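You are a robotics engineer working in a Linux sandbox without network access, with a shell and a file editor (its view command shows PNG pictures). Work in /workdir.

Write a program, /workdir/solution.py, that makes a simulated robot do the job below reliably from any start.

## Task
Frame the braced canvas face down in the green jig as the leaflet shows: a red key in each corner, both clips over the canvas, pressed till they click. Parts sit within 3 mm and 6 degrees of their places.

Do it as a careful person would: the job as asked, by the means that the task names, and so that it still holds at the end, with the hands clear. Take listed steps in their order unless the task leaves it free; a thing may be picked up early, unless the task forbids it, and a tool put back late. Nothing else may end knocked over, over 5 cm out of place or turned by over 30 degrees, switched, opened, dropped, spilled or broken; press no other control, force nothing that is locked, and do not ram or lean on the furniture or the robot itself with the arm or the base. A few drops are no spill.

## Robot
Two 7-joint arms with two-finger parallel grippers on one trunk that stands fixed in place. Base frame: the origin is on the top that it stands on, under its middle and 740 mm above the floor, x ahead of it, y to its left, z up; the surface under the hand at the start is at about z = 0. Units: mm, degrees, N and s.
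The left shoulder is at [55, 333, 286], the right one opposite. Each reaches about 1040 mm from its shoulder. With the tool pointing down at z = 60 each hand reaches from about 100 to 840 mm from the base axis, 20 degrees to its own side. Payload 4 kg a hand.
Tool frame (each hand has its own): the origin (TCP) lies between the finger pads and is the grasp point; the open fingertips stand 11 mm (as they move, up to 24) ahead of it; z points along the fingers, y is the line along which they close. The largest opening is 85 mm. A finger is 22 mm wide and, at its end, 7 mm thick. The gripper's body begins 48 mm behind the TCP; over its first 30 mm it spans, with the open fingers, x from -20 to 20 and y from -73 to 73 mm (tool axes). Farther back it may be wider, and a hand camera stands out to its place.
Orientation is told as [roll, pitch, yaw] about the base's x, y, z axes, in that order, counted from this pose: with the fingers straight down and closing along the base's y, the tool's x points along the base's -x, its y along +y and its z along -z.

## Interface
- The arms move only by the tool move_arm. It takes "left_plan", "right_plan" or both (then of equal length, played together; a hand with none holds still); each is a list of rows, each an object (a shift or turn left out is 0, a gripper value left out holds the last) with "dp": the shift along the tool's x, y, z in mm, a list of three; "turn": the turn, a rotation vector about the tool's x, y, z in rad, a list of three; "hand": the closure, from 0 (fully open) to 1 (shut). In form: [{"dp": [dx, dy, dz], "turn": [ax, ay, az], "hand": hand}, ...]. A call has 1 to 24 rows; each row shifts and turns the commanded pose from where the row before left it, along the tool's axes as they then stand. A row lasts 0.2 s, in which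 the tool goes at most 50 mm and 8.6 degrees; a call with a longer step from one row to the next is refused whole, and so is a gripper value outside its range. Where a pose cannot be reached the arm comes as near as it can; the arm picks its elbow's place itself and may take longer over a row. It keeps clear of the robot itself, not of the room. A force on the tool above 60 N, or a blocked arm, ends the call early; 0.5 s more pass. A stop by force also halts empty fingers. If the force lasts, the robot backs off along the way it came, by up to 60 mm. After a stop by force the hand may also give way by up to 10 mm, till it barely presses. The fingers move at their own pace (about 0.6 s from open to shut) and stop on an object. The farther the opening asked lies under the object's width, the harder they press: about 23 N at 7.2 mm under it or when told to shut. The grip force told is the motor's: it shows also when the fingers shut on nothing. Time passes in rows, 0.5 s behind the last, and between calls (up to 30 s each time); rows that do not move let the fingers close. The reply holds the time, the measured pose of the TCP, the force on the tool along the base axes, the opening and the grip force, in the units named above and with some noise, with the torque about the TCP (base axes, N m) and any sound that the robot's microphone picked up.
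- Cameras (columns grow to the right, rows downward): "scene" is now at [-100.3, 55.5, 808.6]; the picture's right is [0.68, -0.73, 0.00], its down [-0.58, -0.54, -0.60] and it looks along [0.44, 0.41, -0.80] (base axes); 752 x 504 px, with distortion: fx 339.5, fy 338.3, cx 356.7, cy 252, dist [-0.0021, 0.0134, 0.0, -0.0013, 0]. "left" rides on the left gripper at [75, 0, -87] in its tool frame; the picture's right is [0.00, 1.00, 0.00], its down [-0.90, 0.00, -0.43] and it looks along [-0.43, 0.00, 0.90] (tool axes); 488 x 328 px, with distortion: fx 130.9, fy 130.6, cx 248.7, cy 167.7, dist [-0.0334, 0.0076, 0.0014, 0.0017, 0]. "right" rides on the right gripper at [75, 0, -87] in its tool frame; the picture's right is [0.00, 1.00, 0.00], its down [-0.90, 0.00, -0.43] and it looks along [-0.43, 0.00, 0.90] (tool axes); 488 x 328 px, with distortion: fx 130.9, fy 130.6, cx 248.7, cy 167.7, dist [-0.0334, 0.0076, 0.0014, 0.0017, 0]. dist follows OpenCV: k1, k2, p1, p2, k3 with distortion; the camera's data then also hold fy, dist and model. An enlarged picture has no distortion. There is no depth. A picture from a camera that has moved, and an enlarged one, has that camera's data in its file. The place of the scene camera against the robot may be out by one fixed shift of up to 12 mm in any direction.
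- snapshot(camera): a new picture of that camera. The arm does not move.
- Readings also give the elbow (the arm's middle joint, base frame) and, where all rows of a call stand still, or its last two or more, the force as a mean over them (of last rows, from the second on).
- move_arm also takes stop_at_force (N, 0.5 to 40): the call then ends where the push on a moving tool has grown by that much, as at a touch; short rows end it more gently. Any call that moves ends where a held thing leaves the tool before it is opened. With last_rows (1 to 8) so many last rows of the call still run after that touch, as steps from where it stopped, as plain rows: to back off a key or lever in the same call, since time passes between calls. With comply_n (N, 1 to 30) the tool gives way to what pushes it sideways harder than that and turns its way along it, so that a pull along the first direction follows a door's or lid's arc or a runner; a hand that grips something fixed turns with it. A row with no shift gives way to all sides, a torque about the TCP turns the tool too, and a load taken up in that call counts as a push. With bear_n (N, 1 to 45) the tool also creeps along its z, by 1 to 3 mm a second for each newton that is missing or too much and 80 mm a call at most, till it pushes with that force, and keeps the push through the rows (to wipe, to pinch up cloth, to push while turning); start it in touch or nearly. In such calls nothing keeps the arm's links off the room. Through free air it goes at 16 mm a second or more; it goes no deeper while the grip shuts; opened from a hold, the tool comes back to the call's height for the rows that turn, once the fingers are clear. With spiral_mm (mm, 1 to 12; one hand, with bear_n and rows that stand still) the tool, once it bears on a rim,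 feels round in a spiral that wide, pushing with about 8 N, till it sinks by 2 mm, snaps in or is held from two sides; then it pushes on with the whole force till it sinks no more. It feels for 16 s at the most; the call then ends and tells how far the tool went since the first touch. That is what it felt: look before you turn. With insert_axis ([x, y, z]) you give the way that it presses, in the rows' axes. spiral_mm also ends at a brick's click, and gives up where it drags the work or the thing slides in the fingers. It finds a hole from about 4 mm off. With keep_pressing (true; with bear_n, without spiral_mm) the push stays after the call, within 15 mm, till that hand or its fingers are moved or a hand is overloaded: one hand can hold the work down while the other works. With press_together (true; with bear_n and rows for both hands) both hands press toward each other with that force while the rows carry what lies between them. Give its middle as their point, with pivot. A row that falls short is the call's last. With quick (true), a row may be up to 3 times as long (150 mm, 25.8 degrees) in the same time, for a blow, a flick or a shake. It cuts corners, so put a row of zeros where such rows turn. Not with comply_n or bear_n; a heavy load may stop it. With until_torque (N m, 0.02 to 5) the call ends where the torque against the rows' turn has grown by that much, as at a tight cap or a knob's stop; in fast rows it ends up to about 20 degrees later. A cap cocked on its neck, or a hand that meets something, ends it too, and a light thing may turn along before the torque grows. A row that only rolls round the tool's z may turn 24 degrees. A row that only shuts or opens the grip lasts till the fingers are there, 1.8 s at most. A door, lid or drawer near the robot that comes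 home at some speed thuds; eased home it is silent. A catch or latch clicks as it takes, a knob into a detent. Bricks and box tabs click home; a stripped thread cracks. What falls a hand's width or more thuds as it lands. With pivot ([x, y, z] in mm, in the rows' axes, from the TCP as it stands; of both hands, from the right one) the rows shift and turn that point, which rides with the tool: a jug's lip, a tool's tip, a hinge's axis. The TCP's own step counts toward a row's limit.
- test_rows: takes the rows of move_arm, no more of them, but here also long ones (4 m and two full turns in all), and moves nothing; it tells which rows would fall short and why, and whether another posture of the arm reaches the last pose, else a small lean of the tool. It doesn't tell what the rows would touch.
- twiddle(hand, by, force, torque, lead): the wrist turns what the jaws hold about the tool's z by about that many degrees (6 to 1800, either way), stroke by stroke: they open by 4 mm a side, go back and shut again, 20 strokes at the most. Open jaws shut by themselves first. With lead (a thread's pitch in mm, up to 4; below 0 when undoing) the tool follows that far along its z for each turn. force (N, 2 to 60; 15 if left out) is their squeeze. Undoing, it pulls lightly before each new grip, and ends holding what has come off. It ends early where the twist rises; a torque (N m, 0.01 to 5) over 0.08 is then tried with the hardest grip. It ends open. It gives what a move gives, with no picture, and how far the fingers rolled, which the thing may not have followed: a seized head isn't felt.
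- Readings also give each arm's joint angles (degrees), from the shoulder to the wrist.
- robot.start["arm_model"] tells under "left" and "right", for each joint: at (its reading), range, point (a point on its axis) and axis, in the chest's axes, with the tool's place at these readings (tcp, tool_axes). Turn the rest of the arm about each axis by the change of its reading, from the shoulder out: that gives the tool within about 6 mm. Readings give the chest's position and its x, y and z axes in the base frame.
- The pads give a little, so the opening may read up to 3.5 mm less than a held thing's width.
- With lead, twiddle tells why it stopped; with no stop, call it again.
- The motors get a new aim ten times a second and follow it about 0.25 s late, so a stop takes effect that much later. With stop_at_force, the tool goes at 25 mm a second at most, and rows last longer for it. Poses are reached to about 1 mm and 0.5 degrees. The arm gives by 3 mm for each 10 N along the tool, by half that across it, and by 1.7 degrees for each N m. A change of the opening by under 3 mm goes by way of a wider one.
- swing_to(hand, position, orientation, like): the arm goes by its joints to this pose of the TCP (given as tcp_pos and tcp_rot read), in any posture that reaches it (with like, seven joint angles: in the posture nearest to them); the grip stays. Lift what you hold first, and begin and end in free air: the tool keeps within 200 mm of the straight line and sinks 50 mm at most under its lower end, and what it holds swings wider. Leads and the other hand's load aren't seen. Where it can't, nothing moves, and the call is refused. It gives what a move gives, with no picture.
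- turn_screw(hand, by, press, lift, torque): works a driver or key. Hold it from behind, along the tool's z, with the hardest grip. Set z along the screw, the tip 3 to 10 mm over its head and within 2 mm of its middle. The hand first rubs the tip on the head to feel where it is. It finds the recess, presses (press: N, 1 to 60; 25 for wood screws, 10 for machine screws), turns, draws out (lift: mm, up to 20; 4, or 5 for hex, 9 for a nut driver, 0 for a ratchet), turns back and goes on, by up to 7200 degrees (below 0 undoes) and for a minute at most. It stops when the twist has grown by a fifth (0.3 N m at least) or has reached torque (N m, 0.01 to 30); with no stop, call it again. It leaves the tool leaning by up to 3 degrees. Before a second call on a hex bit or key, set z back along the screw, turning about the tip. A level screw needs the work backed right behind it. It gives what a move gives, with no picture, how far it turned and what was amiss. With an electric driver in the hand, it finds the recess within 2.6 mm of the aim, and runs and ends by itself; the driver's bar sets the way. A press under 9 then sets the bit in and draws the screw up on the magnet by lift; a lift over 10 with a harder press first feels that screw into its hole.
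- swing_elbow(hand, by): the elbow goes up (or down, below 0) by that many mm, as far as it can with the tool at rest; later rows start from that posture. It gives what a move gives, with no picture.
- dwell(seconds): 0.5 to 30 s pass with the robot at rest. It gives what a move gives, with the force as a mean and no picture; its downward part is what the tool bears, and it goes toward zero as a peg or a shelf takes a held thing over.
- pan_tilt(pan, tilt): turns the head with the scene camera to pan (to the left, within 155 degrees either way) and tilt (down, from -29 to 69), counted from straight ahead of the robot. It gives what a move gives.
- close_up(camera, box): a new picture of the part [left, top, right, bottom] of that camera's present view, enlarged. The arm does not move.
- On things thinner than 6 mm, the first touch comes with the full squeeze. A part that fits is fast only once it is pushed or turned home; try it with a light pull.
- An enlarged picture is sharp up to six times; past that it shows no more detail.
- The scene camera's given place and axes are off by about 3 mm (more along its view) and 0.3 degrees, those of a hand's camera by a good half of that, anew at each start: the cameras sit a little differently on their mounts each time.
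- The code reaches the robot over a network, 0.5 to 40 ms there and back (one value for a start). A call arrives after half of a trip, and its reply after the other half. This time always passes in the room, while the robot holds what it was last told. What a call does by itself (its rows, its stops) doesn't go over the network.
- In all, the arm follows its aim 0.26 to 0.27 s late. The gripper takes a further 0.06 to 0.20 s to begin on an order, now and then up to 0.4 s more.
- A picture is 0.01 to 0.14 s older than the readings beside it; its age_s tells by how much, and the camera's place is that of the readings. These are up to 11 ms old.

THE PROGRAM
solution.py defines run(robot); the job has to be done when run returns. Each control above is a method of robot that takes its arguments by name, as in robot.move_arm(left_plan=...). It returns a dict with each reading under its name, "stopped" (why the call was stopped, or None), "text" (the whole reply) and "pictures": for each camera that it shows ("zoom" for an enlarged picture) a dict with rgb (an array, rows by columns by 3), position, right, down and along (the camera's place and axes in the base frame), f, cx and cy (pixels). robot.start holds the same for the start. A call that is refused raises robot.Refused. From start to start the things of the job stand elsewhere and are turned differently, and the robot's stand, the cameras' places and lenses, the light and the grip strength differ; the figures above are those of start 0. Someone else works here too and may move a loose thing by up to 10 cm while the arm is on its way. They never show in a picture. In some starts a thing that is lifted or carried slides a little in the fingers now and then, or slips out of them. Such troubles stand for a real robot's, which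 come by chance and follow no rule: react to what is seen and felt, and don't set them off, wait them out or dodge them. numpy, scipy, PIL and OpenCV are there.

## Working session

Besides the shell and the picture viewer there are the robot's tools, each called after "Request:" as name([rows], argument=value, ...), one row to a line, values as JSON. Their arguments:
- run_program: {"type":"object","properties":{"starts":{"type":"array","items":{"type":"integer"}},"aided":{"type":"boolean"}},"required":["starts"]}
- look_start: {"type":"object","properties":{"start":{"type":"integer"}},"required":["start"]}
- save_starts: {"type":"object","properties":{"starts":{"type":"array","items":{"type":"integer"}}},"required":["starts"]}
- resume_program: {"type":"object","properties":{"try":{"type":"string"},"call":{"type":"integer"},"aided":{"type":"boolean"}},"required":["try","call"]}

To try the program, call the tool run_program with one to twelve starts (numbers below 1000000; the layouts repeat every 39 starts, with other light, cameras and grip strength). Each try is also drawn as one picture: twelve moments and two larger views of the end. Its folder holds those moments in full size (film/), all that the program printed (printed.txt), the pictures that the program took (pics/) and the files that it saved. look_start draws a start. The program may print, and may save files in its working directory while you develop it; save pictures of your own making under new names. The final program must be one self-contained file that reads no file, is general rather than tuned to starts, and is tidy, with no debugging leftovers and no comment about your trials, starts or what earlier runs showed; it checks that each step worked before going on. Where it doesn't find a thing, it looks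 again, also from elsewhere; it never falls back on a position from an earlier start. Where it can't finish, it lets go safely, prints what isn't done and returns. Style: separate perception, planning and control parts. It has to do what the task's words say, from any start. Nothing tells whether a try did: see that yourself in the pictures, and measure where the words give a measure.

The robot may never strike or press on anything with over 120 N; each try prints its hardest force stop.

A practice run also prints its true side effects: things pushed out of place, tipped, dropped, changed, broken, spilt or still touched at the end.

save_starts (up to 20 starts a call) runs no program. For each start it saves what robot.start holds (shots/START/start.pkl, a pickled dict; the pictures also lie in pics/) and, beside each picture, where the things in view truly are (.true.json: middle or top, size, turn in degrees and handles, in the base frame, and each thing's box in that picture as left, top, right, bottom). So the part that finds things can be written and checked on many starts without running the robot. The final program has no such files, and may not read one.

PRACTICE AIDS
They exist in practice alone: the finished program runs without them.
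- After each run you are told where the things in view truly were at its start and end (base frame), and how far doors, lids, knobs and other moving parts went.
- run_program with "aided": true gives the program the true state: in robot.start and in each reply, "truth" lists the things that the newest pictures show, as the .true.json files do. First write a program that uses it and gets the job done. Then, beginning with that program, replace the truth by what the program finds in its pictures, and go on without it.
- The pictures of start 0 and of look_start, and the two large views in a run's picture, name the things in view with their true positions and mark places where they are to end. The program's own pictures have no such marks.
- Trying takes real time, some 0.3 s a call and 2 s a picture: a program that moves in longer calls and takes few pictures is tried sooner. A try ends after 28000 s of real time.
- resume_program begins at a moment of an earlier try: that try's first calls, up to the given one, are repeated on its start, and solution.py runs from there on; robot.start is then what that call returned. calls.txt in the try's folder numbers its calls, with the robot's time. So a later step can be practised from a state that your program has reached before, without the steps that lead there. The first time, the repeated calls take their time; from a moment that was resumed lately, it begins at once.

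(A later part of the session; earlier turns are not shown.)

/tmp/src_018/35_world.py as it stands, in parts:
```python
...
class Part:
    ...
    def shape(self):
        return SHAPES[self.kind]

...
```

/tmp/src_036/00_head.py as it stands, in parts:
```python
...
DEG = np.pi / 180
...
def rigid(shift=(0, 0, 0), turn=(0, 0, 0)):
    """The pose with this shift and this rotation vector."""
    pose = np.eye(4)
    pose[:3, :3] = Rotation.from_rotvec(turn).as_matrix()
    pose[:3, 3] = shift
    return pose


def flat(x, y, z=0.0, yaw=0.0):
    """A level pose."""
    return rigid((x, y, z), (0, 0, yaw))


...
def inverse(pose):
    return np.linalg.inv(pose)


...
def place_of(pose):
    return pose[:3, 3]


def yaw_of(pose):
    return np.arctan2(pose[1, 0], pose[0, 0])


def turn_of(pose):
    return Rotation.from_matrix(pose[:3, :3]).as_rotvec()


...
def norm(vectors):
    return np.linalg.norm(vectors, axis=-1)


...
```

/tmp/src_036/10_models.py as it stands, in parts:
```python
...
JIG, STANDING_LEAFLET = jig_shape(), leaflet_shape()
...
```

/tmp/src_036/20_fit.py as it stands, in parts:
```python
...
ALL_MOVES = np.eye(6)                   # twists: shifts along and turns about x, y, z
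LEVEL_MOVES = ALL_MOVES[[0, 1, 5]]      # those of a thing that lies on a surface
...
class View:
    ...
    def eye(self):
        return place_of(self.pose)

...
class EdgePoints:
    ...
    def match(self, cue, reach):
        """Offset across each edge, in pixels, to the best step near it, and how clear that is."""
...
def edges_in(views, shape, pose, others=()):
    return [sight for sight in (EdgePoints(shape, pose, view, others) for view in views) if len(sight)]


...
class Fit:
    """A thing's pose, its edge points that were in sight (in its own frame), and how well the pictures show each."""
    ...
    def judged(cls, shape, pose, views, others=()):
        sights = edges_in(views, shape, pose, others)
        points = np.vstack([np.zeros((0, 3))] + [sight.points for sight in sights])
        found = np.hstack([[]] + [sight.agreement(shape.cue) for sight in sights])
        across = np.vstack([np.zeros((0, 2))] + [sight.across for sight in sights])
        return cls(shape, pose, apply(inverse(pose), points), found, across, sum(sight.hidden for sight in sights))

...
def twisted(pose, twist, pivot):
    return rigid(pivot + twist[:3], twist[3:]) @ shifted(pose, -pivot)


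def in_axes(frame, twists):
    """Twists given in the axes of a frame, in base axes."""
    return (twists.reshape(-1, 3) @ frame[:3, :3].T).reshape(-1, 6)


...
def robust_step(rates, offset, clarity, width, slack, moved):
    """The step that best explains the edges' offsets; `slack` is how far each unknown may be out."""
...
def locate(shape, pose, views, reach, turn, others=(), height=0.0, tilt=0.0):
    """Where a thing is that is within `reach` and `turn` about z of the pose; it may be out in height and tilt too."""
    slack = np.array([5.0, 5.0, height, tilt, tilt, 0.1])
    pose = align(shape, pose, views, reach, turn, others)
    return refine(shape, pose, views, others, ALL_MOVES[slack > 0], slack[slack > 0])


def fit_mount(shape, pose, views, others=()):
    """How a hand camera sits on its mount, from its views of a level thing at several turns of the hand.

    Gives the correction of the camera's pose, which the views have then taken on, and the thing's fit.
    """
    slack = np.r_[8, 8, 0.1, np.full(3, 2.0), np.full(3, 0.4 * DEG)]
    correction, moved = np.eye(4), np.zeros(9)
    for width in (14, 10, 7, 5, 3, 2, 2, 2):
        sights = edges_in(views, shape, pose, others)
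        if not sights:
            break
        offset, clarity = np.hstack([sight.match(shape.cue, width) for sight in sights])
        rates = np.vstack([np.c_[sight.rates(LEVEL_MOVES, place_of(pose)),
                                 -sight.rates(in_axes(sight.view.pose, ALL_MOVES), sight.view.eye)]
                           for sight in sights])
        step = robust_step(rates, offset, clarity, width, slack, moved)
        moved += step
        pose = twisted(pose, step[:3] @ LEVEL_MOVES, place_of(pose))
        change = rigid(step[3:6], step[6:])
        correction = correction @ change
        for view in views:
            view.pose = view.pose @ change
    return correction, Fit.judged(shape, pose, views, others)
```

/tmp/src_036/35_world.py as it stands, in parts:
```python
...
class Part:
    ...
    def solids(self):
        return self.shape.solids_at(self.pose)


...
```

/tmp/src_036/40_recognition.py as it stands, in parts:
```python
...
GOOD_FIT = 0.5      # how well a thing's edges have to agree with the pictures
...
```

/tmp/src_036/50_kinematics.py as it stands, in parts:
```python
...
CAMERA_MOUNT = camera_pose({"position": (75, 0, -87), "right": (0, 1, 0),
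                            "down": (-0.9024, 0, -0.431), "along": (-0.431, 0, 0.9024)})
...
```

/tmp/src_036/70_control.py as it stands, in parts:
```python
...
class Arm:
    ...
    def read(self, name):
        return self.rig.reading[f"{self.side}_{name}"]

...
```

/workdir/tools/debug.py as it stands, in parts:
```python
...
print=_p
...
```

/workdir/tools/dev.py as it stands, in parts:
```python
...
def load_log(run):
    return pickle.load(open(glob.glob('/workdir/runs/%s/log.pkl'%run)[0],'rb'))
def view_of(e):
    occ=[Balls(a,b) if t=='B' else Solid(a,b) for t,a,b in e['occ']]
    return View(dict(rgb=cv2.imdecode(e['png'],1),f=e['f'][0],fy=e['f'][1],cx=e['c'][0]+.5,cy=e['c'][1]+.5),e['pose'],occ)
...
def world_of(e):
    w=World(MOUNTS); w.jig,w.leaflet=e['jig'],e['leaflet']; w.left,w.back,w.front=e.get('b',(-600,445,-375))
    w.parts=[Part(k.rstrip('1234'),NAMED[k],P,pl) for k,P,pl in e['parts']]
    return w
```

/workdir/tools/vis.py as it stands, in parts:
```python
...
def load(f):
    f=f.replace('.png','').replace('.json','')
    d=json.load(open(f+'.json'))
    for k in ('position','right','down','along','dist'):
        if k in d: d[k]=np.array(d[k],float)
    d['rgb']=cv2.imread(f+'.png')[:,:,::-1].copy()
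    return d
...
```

```bash
cd /workdir; cat tools/debug.py; grep -h mount runs/03[4-7]_*/trace.txt | cut -c1-120 | awk '{print}' | sort -k9 | head -80
```

```text
# ---------------- development wrapper (never part of the final program) ----------------
import sys, pickle, time as _time, traceback
np.set_printoptions(suppress=True,precision=1,linewidth=200)
LOG=[]; _T0=_time.time(); _JOB=[None]
_OUT=open('trace.txt','w')
_print=print
_N=[0]; _TRUTH=[None]
_NAME={s:k+('' if i==0 else str(i)) for k,l in LIES.items() for i,s in enumerate(l)}
def _p(*a):
    t='[%4.0f|%3d]'%(_JOB[0].rig.reading['time'],_N[0])
    _print(t,*a,file=_OUT,flush=True)
    if a[0].startswith(('END','Trace','Not','Giving','The ','REFUSED')): _print(t,*[str(x)[-700:] for x in a])
print=_p
def _xy(P): return '(%.1f %.1f %.1f|%.1f%s)'%(P[0,3],P[1,3],P[2,3],yaw_of(P)/DEG,' t%.0f'%(np.arccos(P[2,2])/DEG) if P[2,2]<0.9999 else '')
def _d(P): return '(%.1f %.1f %.1f|%.1f %.1f %.1f)'%(*P[:3,3],*(turn_of(P)/DEG))
def _wrap(cls,name,after=None,before=None):
    f=getattr(cls,name) if cls else globals()[name]
    def g(*a,**k):
        s=before(*a,**k) if before else None
        r=f(*a,**k)
        if after: after(r,s,*a,**k)
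        return r
    if cls: setattr(cls,name,g)
    else: globals()[name]=g
_call0=Rig.call
def _call(rig,control,**k):
    try: r=_call0(rig,control,**k)
    except NoWay as e:
        _p('REFUSED',str(e)); _p('  from',[a.posture/DEG for a in rig.arms],{n:np.array(v) for n,v in k.items() if 'plan' not in n}); raise
    _N[0]+=1
    if 'truth' in r: _TRUTH[0]=r['truth']
    if r.get('stopped') and 'as much as was asked' not in r['stopped']: _p('STOPPED',control,r['stopped'][:110],[place_of(a.pose) for a in rig.arms if a.pose[2,3]<500])
    if 'spiral_mm' in k: _p('  spiral',r['text'][:300].replace('\n',' | '))
    m=re.search(r'heard:.*',r.get('text',''))
    if m: _p('   ',m.group(0))
    return r
Rig.call=_call
def _zoom(v,s,cam,*a,**k):
    occ=[('B',o.centres,np.array(o.radii)) if isinstance(o,Balls) else ('S',o.corners,o.planes) for o in v.occluders]
    arm=getattr(cam,'arm',None); v.idx=len(LOG)
    LOG.append(dict(truth=_TRUTH[0],png=cv2.imencode('.png',v.rgb)[1],f=v.focal,c=v.centre,pose=v.pose,occ=occ,cam=cam.name,n=_N[0],tool=arm.pose if arm else None,
        parts=[(_NAME[p.shape],p.pose,p.place) for p in cam.world.parts],jig=cam.world.jig,leaflet=cam.world.leaflet,b=(cam.world.left,cam.world.back,cam.world.front),load=(_NAME[arm.load.part.shape],arm.load.in_tool) if arm and arm.load else None))
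_wrap(Camera,'zoom',_zoom)
def _ix(views): return [v.idx for v in views] if len(views)<5 else '%d..%d'%(views[0].idx,views[-1].idx)
_wrap(Watcher,'survey_room',lambda r,s,w:_p('room',_xy(w.world.jig),'leaf',_xy(w.world.leaflet),w.world.left,w.world.back,w.world.front,'dz %.1f'%w.head.correction[2,3]))
_wrap(None,'fit_mount',lambda r,s,sh,P,views,o:_p('mount',_d(r[0]),'score %.2f'%r[1].score,'jig',_xy(r[1].pose),_ix(views)))
_fits=[]
_wrap(None,'locate',lambda r,s,*a,**k:_fits.append(r))
def _sc(f): return '%.2f:'%f.score+' '.join('%.2f'%d for d in f.detail_scores)
def _rec(r,s,shapes,pose,views,*a,**k):
    if views:
        f=max(_fits,key=lambda f:merit(f)+0.03*(f.shape is shapes[0]))
        _p('  rec',_NAME[f.shape],'OK' if r else 'NO',_xy(f.pose),'d',_xy(inverse(pose)@f.pose),_sc(f),'alt '+' '.join('%.2f'%g.score for g in _fits if g is not f) if len(_fits)>1 else '',_ix(views))
_wrap(None,'recognise',_rec,lambda *a,**k:_fits.clear())
_wrap(None,'shows_key',lambda r,s,P,views:_p('  key seen',r,_ix(views)))
_wrap(None,'fit_in_hand',lambda r,s,load,tool,views:_p('  inhand',_NAME[load.part.shape],_sc(r),_d(rigid(apply(inverse(tool),place_of(r.pose))-place_of(load.in_tool),turn_of(inverse(tool)@r.pose@inverse(load.in_tool)))),_ix(views)))
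_wrap(Planner,'transfer',lambda r,s,pl,parts,st:_p('PLAN',_NAME[parts[0].shape],r and '%s %s -> %s %s lean %.0f gc %.1f open %.0f cost %.1f'%(r.side,_xy(r.part.pose),r.goal.place,_xy(r.goal.pose),np.degrees(np.arcsin(r.grasp.tool[2,0])),r.grasp.cost,r.grasp.opening,r.cost),'%.1fs'%(_time.process_time()-s)),lambda *a:_time.process_time())
_wrap(Arm,'grip',lambda r,s,arm:arm.opening>3 and _p('  grip %.1f F %.0f'%(r,arm.read('grasp_force')),'err',place_of(arm.pose)-place_of(arm.aim)))
def _low(r,s,job,arm,pose,*a,**k): _p('  lower left %.1f'%r,'part-seat',_d(inverse(pose)@arm.pose@arm.load.in_tool),'F',np.array(arm.read('contact_force')))
_wrap(Hands,'lower',_low); _wrap(Hands,'feel_in',_low)
_wrap(Hands,'poise',lambda r,s,*a:r or _p('  poise touched'))
_wrap(Hands,'drag',lambda r,s,h,arm,part,t,g:_p('  dragged to',_xy(part.pose)))
_wrap(Hands,'press',lambda r,s,job,arm,*a:_p('  press %.1f'%r,'F',np.array(arm.read('contact_force'))))
def _frame(r,s,w,*a,**k): _p('  frame',' '.join(_xy(inverse(w.world.nominal(p.kind,p.place))@p.pose) for p in w.world.fitted('long moulding','short moulding')),_ix(r))
_wrap(Watcher,'measure_frame',_frame)
_wrap(Job,'check',lambda r,s,job,part:_p('FITTED',part.kind,part.place,_xy(inverse(job.world.nominal(part.kind,part.place))@part.pose),len(LOG)-1))
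_wrap(Watcher,'search',lambda r,s,w,*a,**k:_p('FOUND',r,len(w.world.parts),'cpu %.0f'%(_time.process_time()-s)),lambda *a,**k:_time.process_time())
_wrap(Mover,'go_to_see',lambda r,s,m,pt,d,**k:_p('see',np.atleast_2d(pt).mean(0),len(pt),r and r.side,len(LOG)))
_wrap(Space,'route',lambda r,s,*a,**k:(r is None or len(r)>2 or _time.process_time()-s>2) and _p('  route',r and len(r),'%.1fs'%(_time.process_time()-s)),lambda *a,**k:_time.process_time())
class _Stop(Exception): pass
_STOP=globals().get('STOP_AFTER'); _LIMIT=globals().get('LIMIT',1500)
_Job=Job
class Job(_Job):
    def __init__(self,robot): _JOB[0]=self; super().__init__(robot)
    def advance(self):
        if _STOP and _STOP in ('survey',self.world.next_kind()) or self.rig.reading['time']>_LIMIT: raise _Stop()
        return super().advance()
if 'HOOK' in globals(): exec(HOOK)
_KIND={'long frame moulding':'long moulding','short frame moulding':'short moulding','butterfly key':'key','braced canvas':'canvas','canvas clip':'clip'}
def _verdict(job):
    w=job.world
    if w.jig is None: return
    job.watcher.head.face(place_of(w.jig))
    if _TRUTH[0] is None: return
    T=[(_KIND[t['name']],t) for t in _TRUTH[0] if t['name'] in _KIND]; worst=[0,0,0]; unseen=[]
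    for kind in PLACES:
        for i in range(len(PLACES[kind])):
            N=w.nominal(kind,i); off={'long moulding':-3.5,'short moulding':-3.5,'clip':-11.5}.get(kind,0)
            e=[(*SHAPES[kind].gap_between(flat(t['centre'][0],t['centre'][1],N[2,3],t['yaw']*DEG)@flat(0,off),N),abs(t['centre'][2]-{'long moulding':26.5,'short moulding':23,'key':26,'canvas':26,'clip':42}[kind])) for k,t in T if k==kind]
            e=min(e,default=(99,0,0))
            if e[0]>20: unseen.append(kind)
            else: worst=np.maximum(worst,e)
    _p('END verdict worst %.1f mm %.1f deg dz %.1f'%(worst[0],worst[1]/DEG,worst[2]),'not there or unseen:',unseen)
_run=run
def run(robot):
    try: _run(robot)
    except _Stop: pass
    except Exception: _p('Trace',traceback.format_exc())
    job=_JOB[0]
    try: _verdict(job)
    except Exception: _p('Trace',traceback.format_exc())
    _p('END real %.0f cpu %.0f pics %d'%(_time.time()-_T0,_time.process_time(),len(LOG)),'fitted',len(job.world.fitted(*PLACES)))
    pickle.dump(dict(log=LOG,final=[(_NAME[p.shape],p.pose,p.place) for p in job.world.parts],jig=job.world.jig),open('log.pkl','wb'))
[  51| 44] mount (0.0 -1.6 -3.6|0.0 0.0 -0.0) score 0.85 jig (295.0 -99.9 0.0|-90.2) 28..36
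[  47| 36] mount (1.2 -2.0 0.6|-0.1 -0.0 -0.0) score 0.87 jig (294.6 0.2 0.0|-89.7) 19..28
[  45| 33] mount (-0.8 -0.3 -0.1|-0.2 -0.0 -0.0) score 0.87 jig (295.4 399.8 0.0|-90.0) 17..25
[  51| 44] mount (1.7 -1.0 1.3|0.1 0.1 -0.0) score 0.87 jig (350.2 215.5 0.0|-135.0) 27..35
[  66| 50] mount (0.9 0.4 -0.7|-0.1 0.1 -0.0) score 0.88 jig (295.2 500.1 0.0|-90.1) 32..39
[  72| 52] mount (0.8 0.1 0.2|0.1 0.0 -0.0) score 0.89 jig (294.6 -99.4 0.0|-90.2) 31..40
[  43| 33] mount (0.6 -0.3 -1.4|-0.1 0.0 -0.0) score 0.89 jig (294.7 -99.0 0.0|-90.3) 18..26
[  58| 43] mount (-0.5 -1.8 -0.1|-0.1 -0.1 -0.0) score 0.89 jig (294.9 299.7 0.0|-90.0) 27..35
[  51| 42] mount (0.3 0.3 3.0|-0.1 -0.0 -0.0) score 0.90 jig (245.2 349.9 0.0|-90.0) 25..34
[  32| 31] mount (-0.9 1.5 -1.6|-0.0 -0.2 -0.0) score 0.90 jig (294.7 -100.0 0.0|-90.1) 16..25
[  54| 42] mount (-0.9 0.3 0.1|0.1 -0.2 -0.0) score 0.90 jig (295.2 299.7 0.0|-90.1) 25..33
[  55| 45] mount (0.5 -0.2 -0.4|-0.0 -0.0 -0.0) score 0.90 jig (295.3 299.8 0.0|-90.1) 29..37
[  53| 44] mount (0.5 -1.1 1.2|-0.0 -0.1 -0.1) score 0.88 jig (295.6 399.8 0.0|-89.8) 28..36
[  74| 51] mount (0.9 -1.5 -2.6|-0.1 -0.1 -0.1) score 0.88 jig (295.7 -99.5 0.0|-89.9) 29..38
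[  43| 35] mount (0.6 0.5 -0.2|0.1 -0.1 -0.1) score 0.88 jig (350.2 215.6 0.0|-134.9) 19..28
[  51| 38] mount (1.6 0.4 -4.2|-0.3 -0.1 -0.1) score 0.89 jig (194.8 -50.5 0.0|-90.1) 21..30
[  43| 36] mount (1.4 -0.9 -2.8|-0.1 0.0 -0.1) score 0.89 jig (294.8 -0.3 0.0|-89.9) 19..28
[  48| 36] mount (-0.1 -0.6 -0.1|-0.2 -0.0 -0.1) score 0.90 jig (295.4 -0.4 0.0|-90.1) 21..29
[  82| 64] mount (-0.1 -0.9 -0.8|-0.1 0.0 0.0) score 0.64 jig (297.4 -102.7 0.0|-90.1) 34..41
[  31| 31] mount (-1.2 -1.1 0.4|0.0 0.0 0.0) score 0.86 jig (294.7 0.1 0.0|-89.8) 16..25
[  60| 43] mount (-0.9 0.1 -0.1|0.0 -0.0 0.0) score 0.87 jig (294.7 400.0 0.0|-90.1) 27..35
[  58| 44] mount (-0.9 0.1 -0.8|-0.2 -0.0 0.0) score 0.87 jig (295.4 499.6 0.0|-90.0) 27..36
[  49| 47] mount (-0.1 -0.1 -1.3|-0.1 -0.0 0.0) score 0.88 jig (350.4 215.9 0.0|-135.2) 29..38
[  59| 47] mount (-0.9 -1.4 4.6|-0.2 0.0 0.0) score 0.89 jig (295.1 399.9 0.0|-90.0) 31..39
[  28| 32] mount (-0.2 1.1 0.9|-0.2 -0.0 0.0) score 0.89 jig (295.2 -100.0 0.0|-89.8) 18..26
[  62| 49] mount (-0.3 -0.4 -0.2|-0.0 0.1 0.1) score 0.86 jig (295.6 500.0 0.0|-90.0) 32..41
[  50| 43] mount (0.7 1.9 -3.0|-0.2 0.2 0.1) score 0.87 jig (294.8 299.3 0.0|-89.8) 27..35
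[  44| 31] mount (0.1 0.6 0.2|-0.2 0.2 0.1) score 0.88 jig (295.1 -99.3 0.0|-89.9) 17..24
[  52| 40] mount (-0.8 1.8 -3.2|0.0 0.1 0.1) score 0.89 jig (195.2 -50.7 0.0|-90.2) 23..32
[  48| 39] mount (-0.1 -0.8 -1.0|-0.2 0.0 0.1) score 0.89 jig (295.1 -99.9 0.0|-90.1) 23..31
[ 238|159] mount (0.3 -0.7 1.1|-0.0 -0.1 -0.1) score 0.83 jig (194.9 -50.2 0.0|-90.0) 75..82
[ 310|231] mount (-1.2 -1.3 -0.1|-0.1 0.1 0.1) score 0.84 jig (350.1 215.0 0.0|-134.9) 95..104
[ 409|295] mount (1.2 0.7 -1.2|0.0 -0.1 -0.1) score 0.84 jig (350.1 215.7 0.0|-135.0) 111..119
[ 239|177] mount (-0.1 0.6 -1.5|-0.1 0.1 0.0) score 0.85 jig (294.7 -0.1 0.0|-90.1) 73..81
[ 311|218] mount (-0.9 0.5 -0.4|0.2 0.0 0.0) score 0.85 jig (294.7 -0.1 0.0|-90.1) 85..91
[ 182|133] mount (2.0 0.8 -1.6|0.1 0.0 -0.0) score 0.85 jig (295.0 399.3 0.0|-90.0) 68..77
[ 231|166] mount (2.4 0.4 -2.4|-0.2 -0.0 -0.1) score 0.85 jig (295.3 -100.4 0.0|-89.9) 91..98
[ 208|141] mount (0.2 1.1 -2.5|0.1 -0.0 0.0) score 0.86 jig (194.4 -49.6 0.0|-90.3) 64..71
[ 178|129] mount (0.1 0.0 1.9|-0.1 0.1 -0.3) score 0.86 jig (294.6 399.8 0.0|-89.8) 67..74
[ 382|231] mount (-1.8 1.9 4.7|0.2 -0.0 0.0) score 0.86 jig (295.0 0.0 0.0|-90.1) 84..90
[ 434|307] mount (-0.3 1.0 2.0|0.1 -0.1 -0.0) score 0.86 jig (350.6 214.9 0.0|-135.2) 121..130
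[ 321|225] mount (-2.2 0.8 -1.2|0.1 0.1 0.1) score 0.87 jig (295.0 0.1 0.0|-90.0) 87..94
[ 202|155] mount (-1.4 0.0 0.5|-0.1 -0.1 0.0) score 0.88 jig (294.8 -99.8 0.0|-90.0) 66..73
[ 174|120] mount (-1.6 -0.4 0.9|0.0 -0.1 -0.0) score 0.88 jig (295.1 -100.0 0.0|-90.1) 66..73
[ 172|132] mount (-0.6 0.5 2.2|0.1 0.0 0.0) score 0.89 jig (295.0 299.8 0.0|-89.8) 72..78
[ 217|171] mount (0.0 0.7 1.0|-0.1 0.1 0.0) score 0.89 jig (295.0 299.9 0.0|-89.9) 86..92
[ 145|102] mount (-0.5 -0.5 2.5|0.1 -0.0 -0.2) score 0.89 jig (295.1 399.5 0.0|-89.9) 55..62
[ 147|109] mount (-1.5 1.1 1.0|-0.0 0.0 0.1) score 0.90 jig (295.0 299.7 0.0|-90.0) 64..70
[ 175|128] mount (-0.4 0.7 0.7|-0.2 -0.0 0.3) score 0.91 jig (245.5 349.6 0.0|-90.1) 65..72
```

View /workdir/view/a.png

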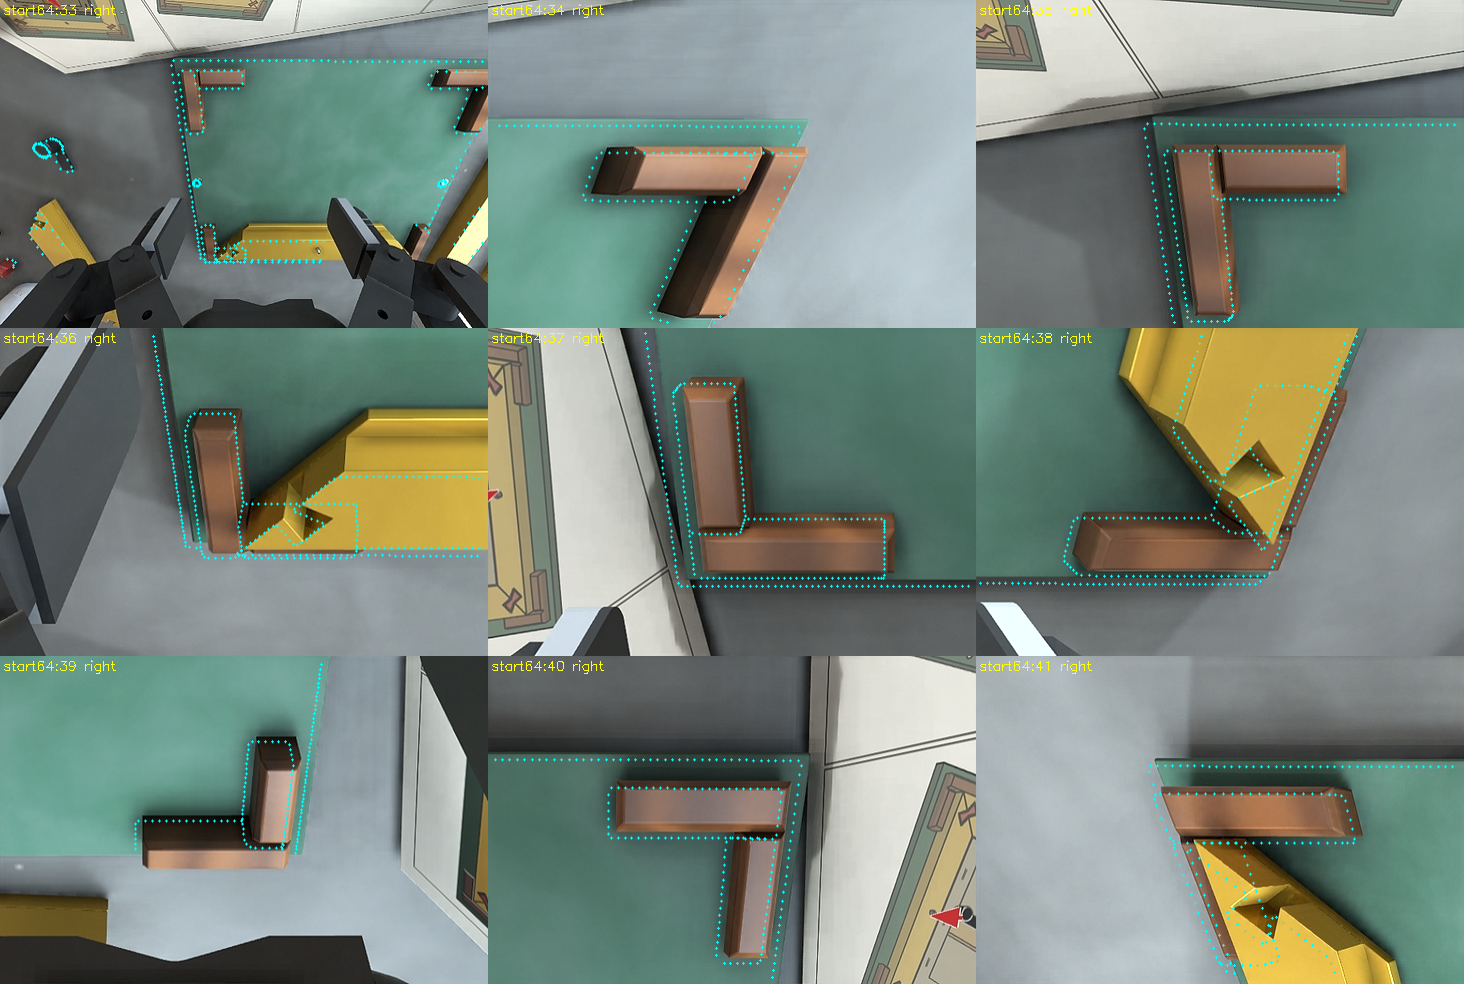

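```bash
cd /workdir; cat > /tmp/m.py <<'E'
exec(open('/workdir/tools/dev.py').read())
L=load_log('037_start64')['log']
for i in list(range(16,26))+list(range(33,46)):
    e=L[i]; v=view_of(e); w=world_of(e)
    oth=[s for p in w.parts for s in p.solids()]
    f=locate(JIG,e['jig'],[v],8,0.3*DEG,oth)
    nom=e['tool']@CAMERA_MOUNT
    d=inverse(nom)@v.pose
    print(i,e['cam'],e['n'],'tool',place_of(e['tool']),'yaw %.0f'%(yaw_of(e['tool'])/DEG),'cam-nom',place_of(v.pose)-place_of(nom),turn_of(d)/DEG,'jig',place_of(f.pose),'%.1f %.2f'%(yaw_of(f.pose)/DEG,f.score),len(f.found))
E
python3 /tmp/m.py; sed -n 1,155p src/70_control.py
```

```text
16 left 20 tool [374.2 -31.3 123.7] yaw 150 cam-nom [ 0.1 -0.1  0.1] [ 0.16 -0.07  0.03] jig [293.64 -98.6    0.  ] -90.1 0.87 215
17 left 21 tool [374.2 -31.3 123.7] yaw 150 cam-nom [ 0.1 -0.1  0.1] [ 0.16 -0.07  0.03] jig [296.71 -98.59   0.  ] -90.0 0.84 124
18 left 22 tool [374.2 -31.3 123.7] yaw 150 cam-nom [ 0.1 -0.1  0.1] [ 0.16 -0.07  0.02] jig [296.79 -95.27   0.  ] -90.0 0.78 106
19 left 24 tool [365.3   2.5 123.7] yaw -120 cam-nom [ 0.05 -0.07 -0.02] [0.05 0.01 0.11] jig [291.87 -98.95   0.  ] -90.0 0.89 57
20 left 25 tool [365.3   2.5 123.7] yaw -120 cam-nom [ 0.05 -0.07 -0.02] [0.05 0.01 0.11] jig [ 292.   -100.73    0.  ] -90.1 0.86 245
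21 left 26 tool [365.3   2.5 123.7] yaw -120 cam-nom [ 0.05 -0.07 -0.02] [0.04 0.01 0.12] jig [ 294.25 -100.51    0.  ] -90.1 0.85 150
22 left 28 tool [331.5  -5.9 123.3] yaw -30 cam-nom [0.1  0.1  0.04] [-0.01  0.    0.07] jig [294.81 -99.8    0.  ] -90.3 0.87 107
23 left 29 tool [331.5  -5.9 123.3] yaw -30 cam-nom [0.1  0.1  0.04] [-0.01  0.    0.07] jig [ 294.61 -102.43    0.  ] -90.0 0.88 191
24 left 30 tool [331.5  -5.9 123.3] yaw -30 cam-nom [0.1  0.1  0.04] [-0.01  0.    0.08] jig [ 296.2  -102.82    0.  ] -90.4 0.86 187
25 left 31 tool [331.5  -5.9 123.3] yaw -30 cam-nom [0.1  0.1  0.04] [-0.01  0.    0.08] jig [ 296.2  -100.25    0.  ] -90.0 0.85 116
33 right 54 tool [330.3 -25.4 123.4] yaw 0 cam-nom [0. 0. 0.] [-0.06 -0.1   0.11] jig [ 296.64 -102.74    0.  ] -90.1 0.81 201
34 right 55 tool [330.3 -25.4 123.4] yaw 0 cam-nom [0.1 0.1 0. ] [-0.05 -0.1   0.09] jig [ 296.83 -102.1     0.  ] -90.1 0.88 136
35 right 56 tool [330.3 -25.4 123.4] yaw 0 cam-nom [0.1 0.1 0.1] [-0.05 -0.1   0.09] jig [ 297.05 -103.15    0.  ] -89.8 0.91 176
36 right 57 tool [330.3 -25.4 123.4] yaw 0 cam-nom [0.1 0.1 0.1] [-0.05 -0.1   0.08] jig [ 296.92 -102.91    0.  ] -90.1 0.90 114
37 right 59 tool [354.6   0.  123.4] yaw -90 cam-nom [ 0.06 -0.05  0.08] [-0.01 -0.    0.09] jig [ 292.09 -101.88    0.  ] -90.0 0.88 236
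38 right 60 tool [354.6   0.  123.4] yaw -90 cam-nom [ 0.06 -0.05  0.08] [-0.01 -0.    0.09] jig [ 292.7  -102.16    0.  ] -90.0 0.80 141
39 right 62 tool [354.5 -49.8 123.7] yaw 90 cam-nom [-0.12 -0.05  0.03] [ 0.05 -0.03  0.06] jig [297.28 -97.27   0.  ] -90.1 0.90 131
40 right 63 tool [354.5 -49.8 123.7] yaw 90 cam-nom [-0.12 -0.05  0.03] [ 0.05 -0.04  0.06] jig [297.34 -98.02   0.  ] -90.0 0.93 178
41 right 64 tool [354.5 -49.8 123.7] yaw 90 cam-nom [-0.12 -0.05  0.03] [ 0.05 -0.04  0.07] jig [297.57 -98.04   0.  ] -90.1 0.89 126
42 right 67 tool [142.5 226.2 108.8] yaw 7 cam-nom [1.28 0.37 0.18] [-0.12 -0.06  0.08] jig [294.65 -99.98   0.  ] -90.1 0.00 0
43 right 68 tool [142.5 226.2 108.8] yaw 7 cam-nom [1.28 0.37 0.18] [-0.13 -0.06  0.08] jig [294.65 -99.98   0.  ] -90.1 0.00 0
44 right 69 tool [142.5 226.2 108.8] yaw 7 cam-nom [1.38 0.37 0.18] [-0.13 -0.06  0.08] jig [294.65 -99.98   0.  ] -90.1 0.00 0
45 right 75 tool [376.3 -97.6 109.1] yaw 90 cam-nom [-0.43  1.46  0.06] [-0.01 -0.05  0.07] jig [294.79 -97.27   0.  ] -90.2 0.45 85


# ======================================================================================
# Control, part 1: the arms
# ======================================================================================

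ROWS_PER_CALL = 24
ROW_TURN = 7 * DEG


class Blocked(Trouble):
    """The arm met something that it should not have."""


class NoWay(Trouble):
    """There is no way to a posture, or the robot would not go it."""


class Rig:
    """The robot, with its latest readings."""

    def __init__(self, robot):
        self.robot = robot
        self.reading = robot.start
        self.arms = [Arm(self, side) for side in ("left", "right")]

    def call(self, control, **arguments):
        try:
            reply = getattr(self.robot, control)(**arguments)
        except self.robot.Refused as refusal:
            raise NoWay(f"{control} was refused: {refusal}") from None
        if "left_tcp_pos" in reply:
            self.reading = reply
        return reply

    def arm(self, side):
        return next(arm for arm in self.arms if arm.side == side)

    def other(self, arm):
        return self.arms[arm is self.arms[0]]


class Arm:
    """Moves one arm, and keeps track of the pose that it was last told to hold."""

    def __init__(self, rig, side):
        self.rig, self.side = rig, side
        self.chain = Chain(rig.reading["arm_model"][side], rig.reading["chest position"])
        self.aim = self.pose
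        self.load = None
        self.heard_click = False

    def read(self, name):
        return self.rig.reading[f"{self.side}_{name}"]

    @property
    def pose(self):
        return tool_pose(self.read("tcp_pos"), self.read("tcp_rot"))

    @property
    def posture(self):
        return np.array(self.read("joint angles")) * DEG

    @property
    def opening(self):
        return float(np.clip(self.read("grip_width"), 0, FULL_OPENING))

    @property
    def downward(self):
        """Straight down, in the tool's axes."""
        return (-UP @ self.aim[:3, :3]).tolist()

    def body(self, with_hand=True):
        return self.chain.body(self.posture, self.opening, with_hand)

    def holds(self):
        return self.opening > 5

    def tool_for(self, pose):
        """The tool pose that gives the held part this pose."""
        return pose @ inverse(self.load.in_tool)

    def swing(self, posture, pose=None):
        """Goes by the joints, which also ends more exactly than rows do."""
        pose = self.chain.tools(posture)[0] if pose is None else pose
        reply = self.rig.call("swing_to", hand=self.side, position=place_of(pose).tolist(),
                              orientation=roll_pitch_yaw(pose), like=(posture / DEG).tolist())
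        self.aim = self.pose if reply["stopped"] else pose
        if reply["stopped"]:
            raise Blocked(reply["stopped"])

    def raise_elbow(self):
        """Brings the elbow up as far as it goes; the hand stays where it is."""
        with suppress(NoWay):
            self.rig.call("swing_elbow", hand=self.side, by=200)

    def trim(self, pose):
        """Goes the last few millimetres to a pose as exactly as the arm can."""
        for _ in range(2):
            self.swing(self.chain.settle(self.posture[None], pose)[0][0], pose)
            distance, angle = gap_between(self.pose, pose)
            if distance < 0.6 and angle < 0.3 * DEG:
                break

    def play(self, rows, **options):
        reply = self.rig.call("move_arm", **{f"{self.side}_plan": rows}, **options)
        self.heard_click |= bool(re.search(r"heard:.*(snap|click)", reply["text"]))
        return reply["stopped"]

    def line(self, pose, step=20.0, touch=None, rest=1, **options):
        """Goes straight to the pose, or till it pushes with `touch` newtons; tells whether it touched."""
        start, change = self.aim, inverse(self.aim) @ pose
        shift, turn = place_of(change), turn_of(change)
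        count = int(np.ceil(max(norm(shift) / step, norm(turn) / ROW_TURN, 1)))
        rows = [{"dp": (shift @ rigid(turn=turn * i / count)[:3, :3] / count).tolist(), "turn": (turn / count).tolist()}
                for i in range(count)] + [{}] * rest
        options.update({"stop_at_force": touch} if touch else {})
        for first in range(0, len(rows), ROWS_PER_CALL):
            stopped = self.play(rows[first:first + ROWS_PER_CALL], **options)
            if stopped and "as much as was asked" in stopped:
                share = apply(inverse(start), place_of(self.pose)) @ shift / max(shift @ shift, 1e-6)
                self.aim = start @ rigid(share * shift, np.clip(share, 0, 1) * turn)
                return True
            if stopped:
                self.aim = self.pose
                raise Blocked(stopped)
        self.aim = pose
        return False

    def spiral(self, force, width):
        """Bears straight down and feels round in a spiral till the tool sinks."""
        stopped = self.play([{}], bear_n=force, spiral_mm=width, insert_axis=self.downward)
        self.aim = self.pose
        if stopped and not self.holds():
            raise Blocked(stopped)

    def sweep(self, shift, width):
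        """Shifts briskly, and opens the fingers to a width just after setting off."""
        rows = [{"dp": (shift @ self.aim[:3, :3] / 4).tolist()} for _ in range(4)] + [{}]
        rows[1]["hand"] = float(1 - width / FULL_OPENING)
        stopped = self.play(rows)
        self.aim = self.pose if stopped else shifted(self.aim, shift)
        if stopped:
            raise Blocked(stopped)

    def rise(self, by, step=15.0):
        self.line(shifted(self.aim, by * UP), step)

    def open_to(self, width):
        if abs(self.opening - width) > 1.5:
            self.play([{"hand": float(np.clip(1 - width / FULL_OPENING, 0, 1))}])

    def grip(self):
        self.play([{"hand": 1.0}, {}])
        return self.opening
```

```bash
cd /workdir; cat > /tmp/mount_data.py <<'E'
exec(open('/workdir/tools/dev.py').read())
out=[]
for d in sorted(glob.glob('/workdir/runs/03[457]_*')):
    try: T=open(d+'/trace.txt').read()
    except: continue
    L=None
    for m in re.finditer(r'mount \((.*?)\|(.*?)\) score (\S+) jig \((\S+) (\S+) \S+\|(\S+)\) (\d+)\.\.(\d+)',T):
        if L is None: L=pickle.load(open(d+'/log.pkl','rb'))['log']
        a,b=int(m[7]),int(m[8])
        out.append(dict(run=d[-14:],c=np.array(m[1].split(),float),r=np.array(m[2].split(),float),score=float(m[3]),jig=flat(float(m[4]),float(m[5]),0,float(m[6])*DEG),es=[{k:v for k,v in e.items() if k!='truth'} for e in L[a-1:b+1]]))
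pickle.dump(out,open('/tmp/mounts.pkl','wb')); print(len(out))
c=np.array([o['c'] for o in out]); print(c.std(0),np.abs(c).max(0))
E
python3 /tmp/mount_data.py; grep -n "GOOD_FIT\|FAIR_FIT\|LIKELY_FIT" src/*.py | head -30
```

```text
49
[1.   0.96 1.88] [2.4 2.  4.7]
src/40_recognition.py:7:GOOD_FIT = 0.5      # how well a thing's edges have to agree with the pictures
src/40_recognition.py:8:FAIR_FIT = 0.34     # and how well those of each of its details
src/40_recognition.py:9:LIKELY_FIT = 0.65   # above which a candidate is looked at before anything else
src/40_recognition.py:27:    return fit.pose if fit and fit.score > GOOD_FIT else None
src/40_recognition.py:34:    return fit.pose if fit.score > GOOD_FIT and in_sight > 0.55 else None
src/40_recognition.py:103:    return len(fit.points) > 12 and fit.score > GOOD_FIT and min(fit.detail_scores, default=1) > FAIR_FIT
src/40_recognition.py:107:    return fit.score > PLAIN_FIT and min(fit.detail_scores, default=0) > LIKELY_FIT
src/40_recognition.py:122:    return fit.score + 0.4 * has_pockets * np.mean(fit.detail_scores or [FAIR_FIT])
src/77_mover.py:129:            if fit and (fit.score > LIKELY_FIT or turn % 2 or not len(self.unseen)):
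src/77_mover.py:213:        if len(yaws) < 2 or fit.score < GOOD_FIT:
src/77_mover.py:332:        plain = min([fit.score] + fit.detail_scores) > FAIR_FIT
src/77_mover.py:345:            if fit.score > GOOD_FIT and fit.detail_scores:
```

```bash
cd /workdir; cat > /tmp/e1.py <<'E'
exec(open('/tmp/ed.py').read())
s=open('src/20_fit.py').read()
i=s.index('def fit_mount')
s=s[:i]+'''def rough_mount(fits, stands):
    """The camera's shift on its mount that makes the fits from several stands agree, and the thing's pose then."""
    terms = np.vstack([np.c_[np.eye(2), -views[0].pose[:2, :3]] for views in stands] + [0.05 * np.eye(5)[2:]])
    places = np.hstack([fit.pose[:2, 3] for fit in fits] + [np.zeros(3)])
    x, y, *shift = np.linalg.lstsq(terms, places, rcond=None)[0]
    return rigid(shift), flat(x, y, 0, yaw_of(fits[0].pose))


def fit_mount(shape, pose, stands, others=()):
    """How a hand camera sits on its mount, from its views of a level thing from stands at several turns of the hand.

    Gives the correction of the camera's pose, which the views have then taken on, and the thing's fit;
    None if that fit is clearly worse than those from each stand alone.
    """
    alone = [locate(shape, pose, views, 12, 0.5 * DEG, others) for views in stands]
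    change, pose = rough_mount(alone, stands)
    views = [view for views in stands for view in views]
    slack = np.r_[8, 8, 0.1, np.full(3, 2.0), np.full(3, 0.4 * DEG)]
    correction, moved = np.eye(4), np.r_[np.zeros(3), place_of(change), np.zeros(3)]
    for width in (14, 10, 7, 5, 3, 2, 2, 2, 0):
        correction = correction @ change
        for view in views:
            view.pose = view.pose @ change
        sights = edges_in(views, shape, pose, others)
        if not (sights and width):
            break
        offset, clarity = np.hstack([sight.match(shape.cue, width) for sight in sights])
        rates = np.vstack([np.c_[sight.rates(LEVEL_MOVES, place_of(pose)),
                                 -sight.rates(in_axes(sight.view.pose, ALL_MOVES), sight.view.eye)]
                           for sight in sights])
        step = robust_step(rates, offset, clarity, width, slack, moved)
        moved += step
        pose = twisted(pose, step[:3] @ LEVEL_MOVES, place_of(pose))
        change = rigid(step[3:6], step[6:])
    fit = Fit.judged(shape, pose, views, others)
    return (correction, fit) if fit.score > max(GOOD_FIT, 0.9 * np.mean([one.score for one in alone])) else None
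'''
open('src/20_fit.py','w').write(s)
E
python3 /tmp/e1.py
cat > /tmp/mount_test.py <<'E'
exec(open('/workdir/tools/dev.py').read())
D=pickle.load(open('/tmp/mounts.pkl','rb')); rng=np.random.default_rng(int(sys.argv[1])); mag=float(sys.argv[2])
bad=0
for o in D:
    a=rng.uniform(0,7); inj=rigid((mag*np.cos(a),mag*np.sin(a),mag*rng.uniform(-1,1)),rng.normal(0,0.15*DEG,3)*(mag>0))
    vs=[view_of(e) for e in o['es']]
    for v in vs: v.pose=v.pose@inj
    w=world_of(o['es'][0]); oth=[s for p in w.parts for s in p.solids()]
    pose=locate(JIG,w.jig,[vs[0]],28,3*DEG,oth).pose
    stands=[]
    for e,v in zip(o['es'][1:],vs[1:]):
        if stands and norm(place_of(e['tool'])-last)<3: stands[-1].append(v)
        else: stands.append([v])
        last=place_of(e['tool'])
    t=time.process_time()
    al=[locate(JIG,pose,s,12,0.5*DEG,oth).score for s in stands]
    r=fit_mount(JIG,pose,stands,oth)
    if r is None: print(o['run'],'NONE',np.array(al),o['score']); continue
    c=inj@r[0]; err=place_of(c)-o['c']
    flag=norm(err[:2])>0.4 or abs(err[2])>0.8
    if flag or r[1].score/np.mean(al)<0.98: print(o['run'],'err',err,'jig',place_of(r[1].pose)[:2],'%.2f was %.2f'%(r[1].score,o['score']),np.array(al),'%.1fs'%(time.process_time()-t))
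print('done')
E
(python3 /tmp/mount_test.py 0 0 > /tmp/o1 &  python3 /tmp/mount_test.py 1 5 > /tmp/o2; wait); cat /tmp/o1 /tmp/o2
```

```text
s/034_start236 err [-2.28 -2.58  1.31] jig [294.41 299.77] 0.70 was 0.87 [0.51 0.68 0.63] 1.7s
s/035_start237 err [-0.63  0.44 -6.09] jig [293.17   2.23] 0.70 was 0.86 [0.66 0.7  0.73] 1.5s
ns/037_start64 err [-2.58  2.56  1.26] jig [294.63 -99.85] 0.90 was 0.64 [0.89 0.84 0.91] 1.6s
done
s/034_start199 err [ 0.15 -0.89  4.99] jig [348.37 215.96] 0.54 was 0.88 [0.52 0.45 0.48] 2.3s
s/034_start208 err [-0.35 -1.05 -0.31] jig [294.4  -0.1] 0.83 was 0.85 [0.72 0.66 0.64] 1.7s
s/035_start234 err [ 1.13 -0.97  2.33] jig [295.95 399.86] 0.66 was 0.85 [0.65 0.6  0.56] 2.0s
s/035_start237 err [-0.44  0.97 -5.92] jig [292.98   2.02] 0.70 was 0.86 [0.73 0.69 0.72] 1.5s
s/035_start238 err [ 1.34 -1.52  1.86] jig [349.7  215.92] 0.68 was 0.84 [0.64 0.57 0.65] 2.2s
s/035_start243 err [0.2  0.46 0.14] jig [294.82 -99.68] 0.85 was 0.85 [0.83 0.83 0.78] 1.8s
s/035_start243 err [0.67 0.02 0.21] jig [ 294.94 -100.24] 0.85 was 0.85 [0.73 0.66 0.82] 1.6s
s/035_start249 err [ 0.38 -0.14 -0.07] jig [295.53 299.29] 0.88 was 0.89 [0.83 0.67 0.85] 1.4s
s/035_start253 err [-0.04 -2.69  1.1 ] jig [ 294.93 -100.29] 0.77 was 0.89 [0.6  0.5  0.57] 1.9s
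s/037_start106 err [-0.22  0.46  0.23] jig [195.23 -50.55] 0.83 was 0.83 [0.77 0.78 0.77] 1.4s
ns/037_start62 err [-1.21 -0.35 -0.71] jig [294.26  -0.06] 0.76 was 0.85 [0.67 0.61 0.7 ] 1.4s
ns/037_start64 err [-2.5   2.54  1.25] jig [294.58 -99.8 ] 0.90 was 0.64 [0.78 0.68 0.71] 1.5s
ns/037_start65 err [-1.09  3.01 -8.8 ] jig [298.28 403.38] 0.53 was 0.89 [0.41 0.54 0.55] 1.5s
ns/037_start68 err [ 1.    0.66 -0.32] jig [294.77 -98.88] 0.89 was 0.88 [0.69 0.77 0.67] 1.5s
done
```

```bash
cd /workdir; cat > /tmp/mount_test.py <<'E'
exec(open('/workdir/tools/dev.py').read())
D=pickle.load(open('/tmp/mounts.pkl','rb')); rng=np.random.default_rng(int(sys.argv[1])); mag=float(sys.argv[2])
def fm(shape,pose,views,others,widths):
    slack = np.r_[8, 8, 0.1, np.full(3, 2.0), np.full(3, 0.4 * DEG)]
    correction, moved = np.eye(4), np.zeros(9)
    for width in widths:
        sights = edges_in(views, shape, pose, others)
        offset, clarity = np.hstack([sight.match(shape.cue, width) for sight in sights])
        rates = np.vstack([np.c_[sight.rates(LEVEL_MOVES, place_of(pose)), -sight.rates(in_axes(sight.view.pose, ALL_MOVES), sight.view.eye)] for sight in sights])
        step = robust_step(rates, offset, clarity, width, slack, moved)
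        moved += step
        pose = twisted(pose, step[:3] @ LEVEL_MOVES, place_of(pose))
        change = rigid(step[3:6], step[6:]); correction = correction @ change
        for view in views: view.pose = view.pose @ change
    return correction, Fit.judged(shape, pose, views, others)
W={'old':(14,10,7,5,3,2,2,2),'w28':(28,20,14,10,7,5,3,2,2,2),'w48':(48,36,27,20,14,10,7,5,3,2,2,2)}
res={k:[] for k in W}
for o in D:
    if o['run'].endswith('037_start64') and o['score']<0.7: o['c']=o['c']+[-2.58,2.56,1.26]
    a=rng.uniform(0,7); tot=np.array((mag*np.cos(a),mag*np.sin(a),1.6*mag*rng.uniform(-1,1)))
    inj=rigid(o['c']-tot,rng.normal(0,0.1*DEG,3)) if mag else np.eye(4)
    vs=[view_of(e) for e in o['es']]; P0=[v.pose@inj for v in vs]
    w=world_of(o['es'][0]); oth=[s for p in w.parts for s in p.solids()]
    vs[0].pose=P0[0]
    pose=locate(JIG,w.jig,[vs[0]],28,3*DEG,oth).pose
    for k in W:
        for v,P in zip(vs,P0): v.pose=P
        r=fm(JIG,pose,vs[1:],oth,W[k]); err=place_of(inj@r[0])-o['c']
        res[k].append((norm(err[:2])>0.5 or abs(err[2])>0.9,r[1].score))
for k in W: print(mag,k,'bad',sum(b for b,_ in res[k]),'scores of bad',np.sort([s for b,s in res[k] if b]),'min good %.2f'%min(s for b,s in res[k] if not b))
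E
(python3 /tmp/mount_test.py 0 0 > /tmp/o1 &  python3 /tmp/mount_test.py 1 4 > /tmp/o2; wait;python3 /tmp/mount_test.py 2 2.5 > /tmp/o3 &  python3 /tmp/mount_test.py 3 6 > /tmp/o4; wait); cat /tmp/o1 /tmp/o3 /tmp/o2 /tmp/o4
```

```text
0.0 old bad 1 scores of bad [0.64] min good 0.83
0.0 w28 bad 0 scores of bad [] min good 0.83
0.0 w48 bad 0 scores of bad [] min good 0.83
2.5 old bad 8 scores of bad [0.48 0.5  0.58 0.62 0.63 0.63 0.72 0.84] min good 0.84
2.5 w28 bad 0 scores of bad [] min good 0.83
2.5 w48 bad 0 scores of bad [] min good 0.83
4.0 old bad 35 scores of bad [0.37 0.38 0.4  0.42 0.43 0.45 0.46 0.46 0.46 0.47 0.48 0.48 0.48 0.49 0.49 0.51 0.51 0.52 0.54 0.55 0.55 0.57 0.57 0.58 0.58 0.59 0.6  0.6  0.61 0.62 0.63 0.63 0.67 0.69 0.7 ] min good 0.84
4.0 w28 bad 4 scores of bad [0.51 0.6  0.69 0.73] min good 0.83
4.0 w48 bad 0 scores of bad [] min good 0.83
6.0 old bad 46 scores of bad [0.28 0.29 0.31 0.32 0.33 0.33 0.34 0.34 0.4  0.4  0.4  0.41 0.41 0.42 0.42 0.43 0.43 0.43 0.43 0.45 0.45 0.46 0.46 0.47 0.48 0.49 0.49 0.49 0.5  0.5  0.5  0.51 0.51 0.51 0.51 0.52 0.52 0.52 0.53
 0.53 0.54 0.58 0.58 0.62 0.63 0.7 ] min good 0.89
6.0 w28 bad 15 scores of bad [0.22 0.4  0.46 0.5  0.5  0.5  0.52 0.64 0.65 0.68 0.69 0.83 0.85 0.89 0.89] min good 0.84
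6.0 w48 bad 7 scores of bad [0.46 0.52 0.83 0.85 0.86 0.89 0.89] min good 0.84
```

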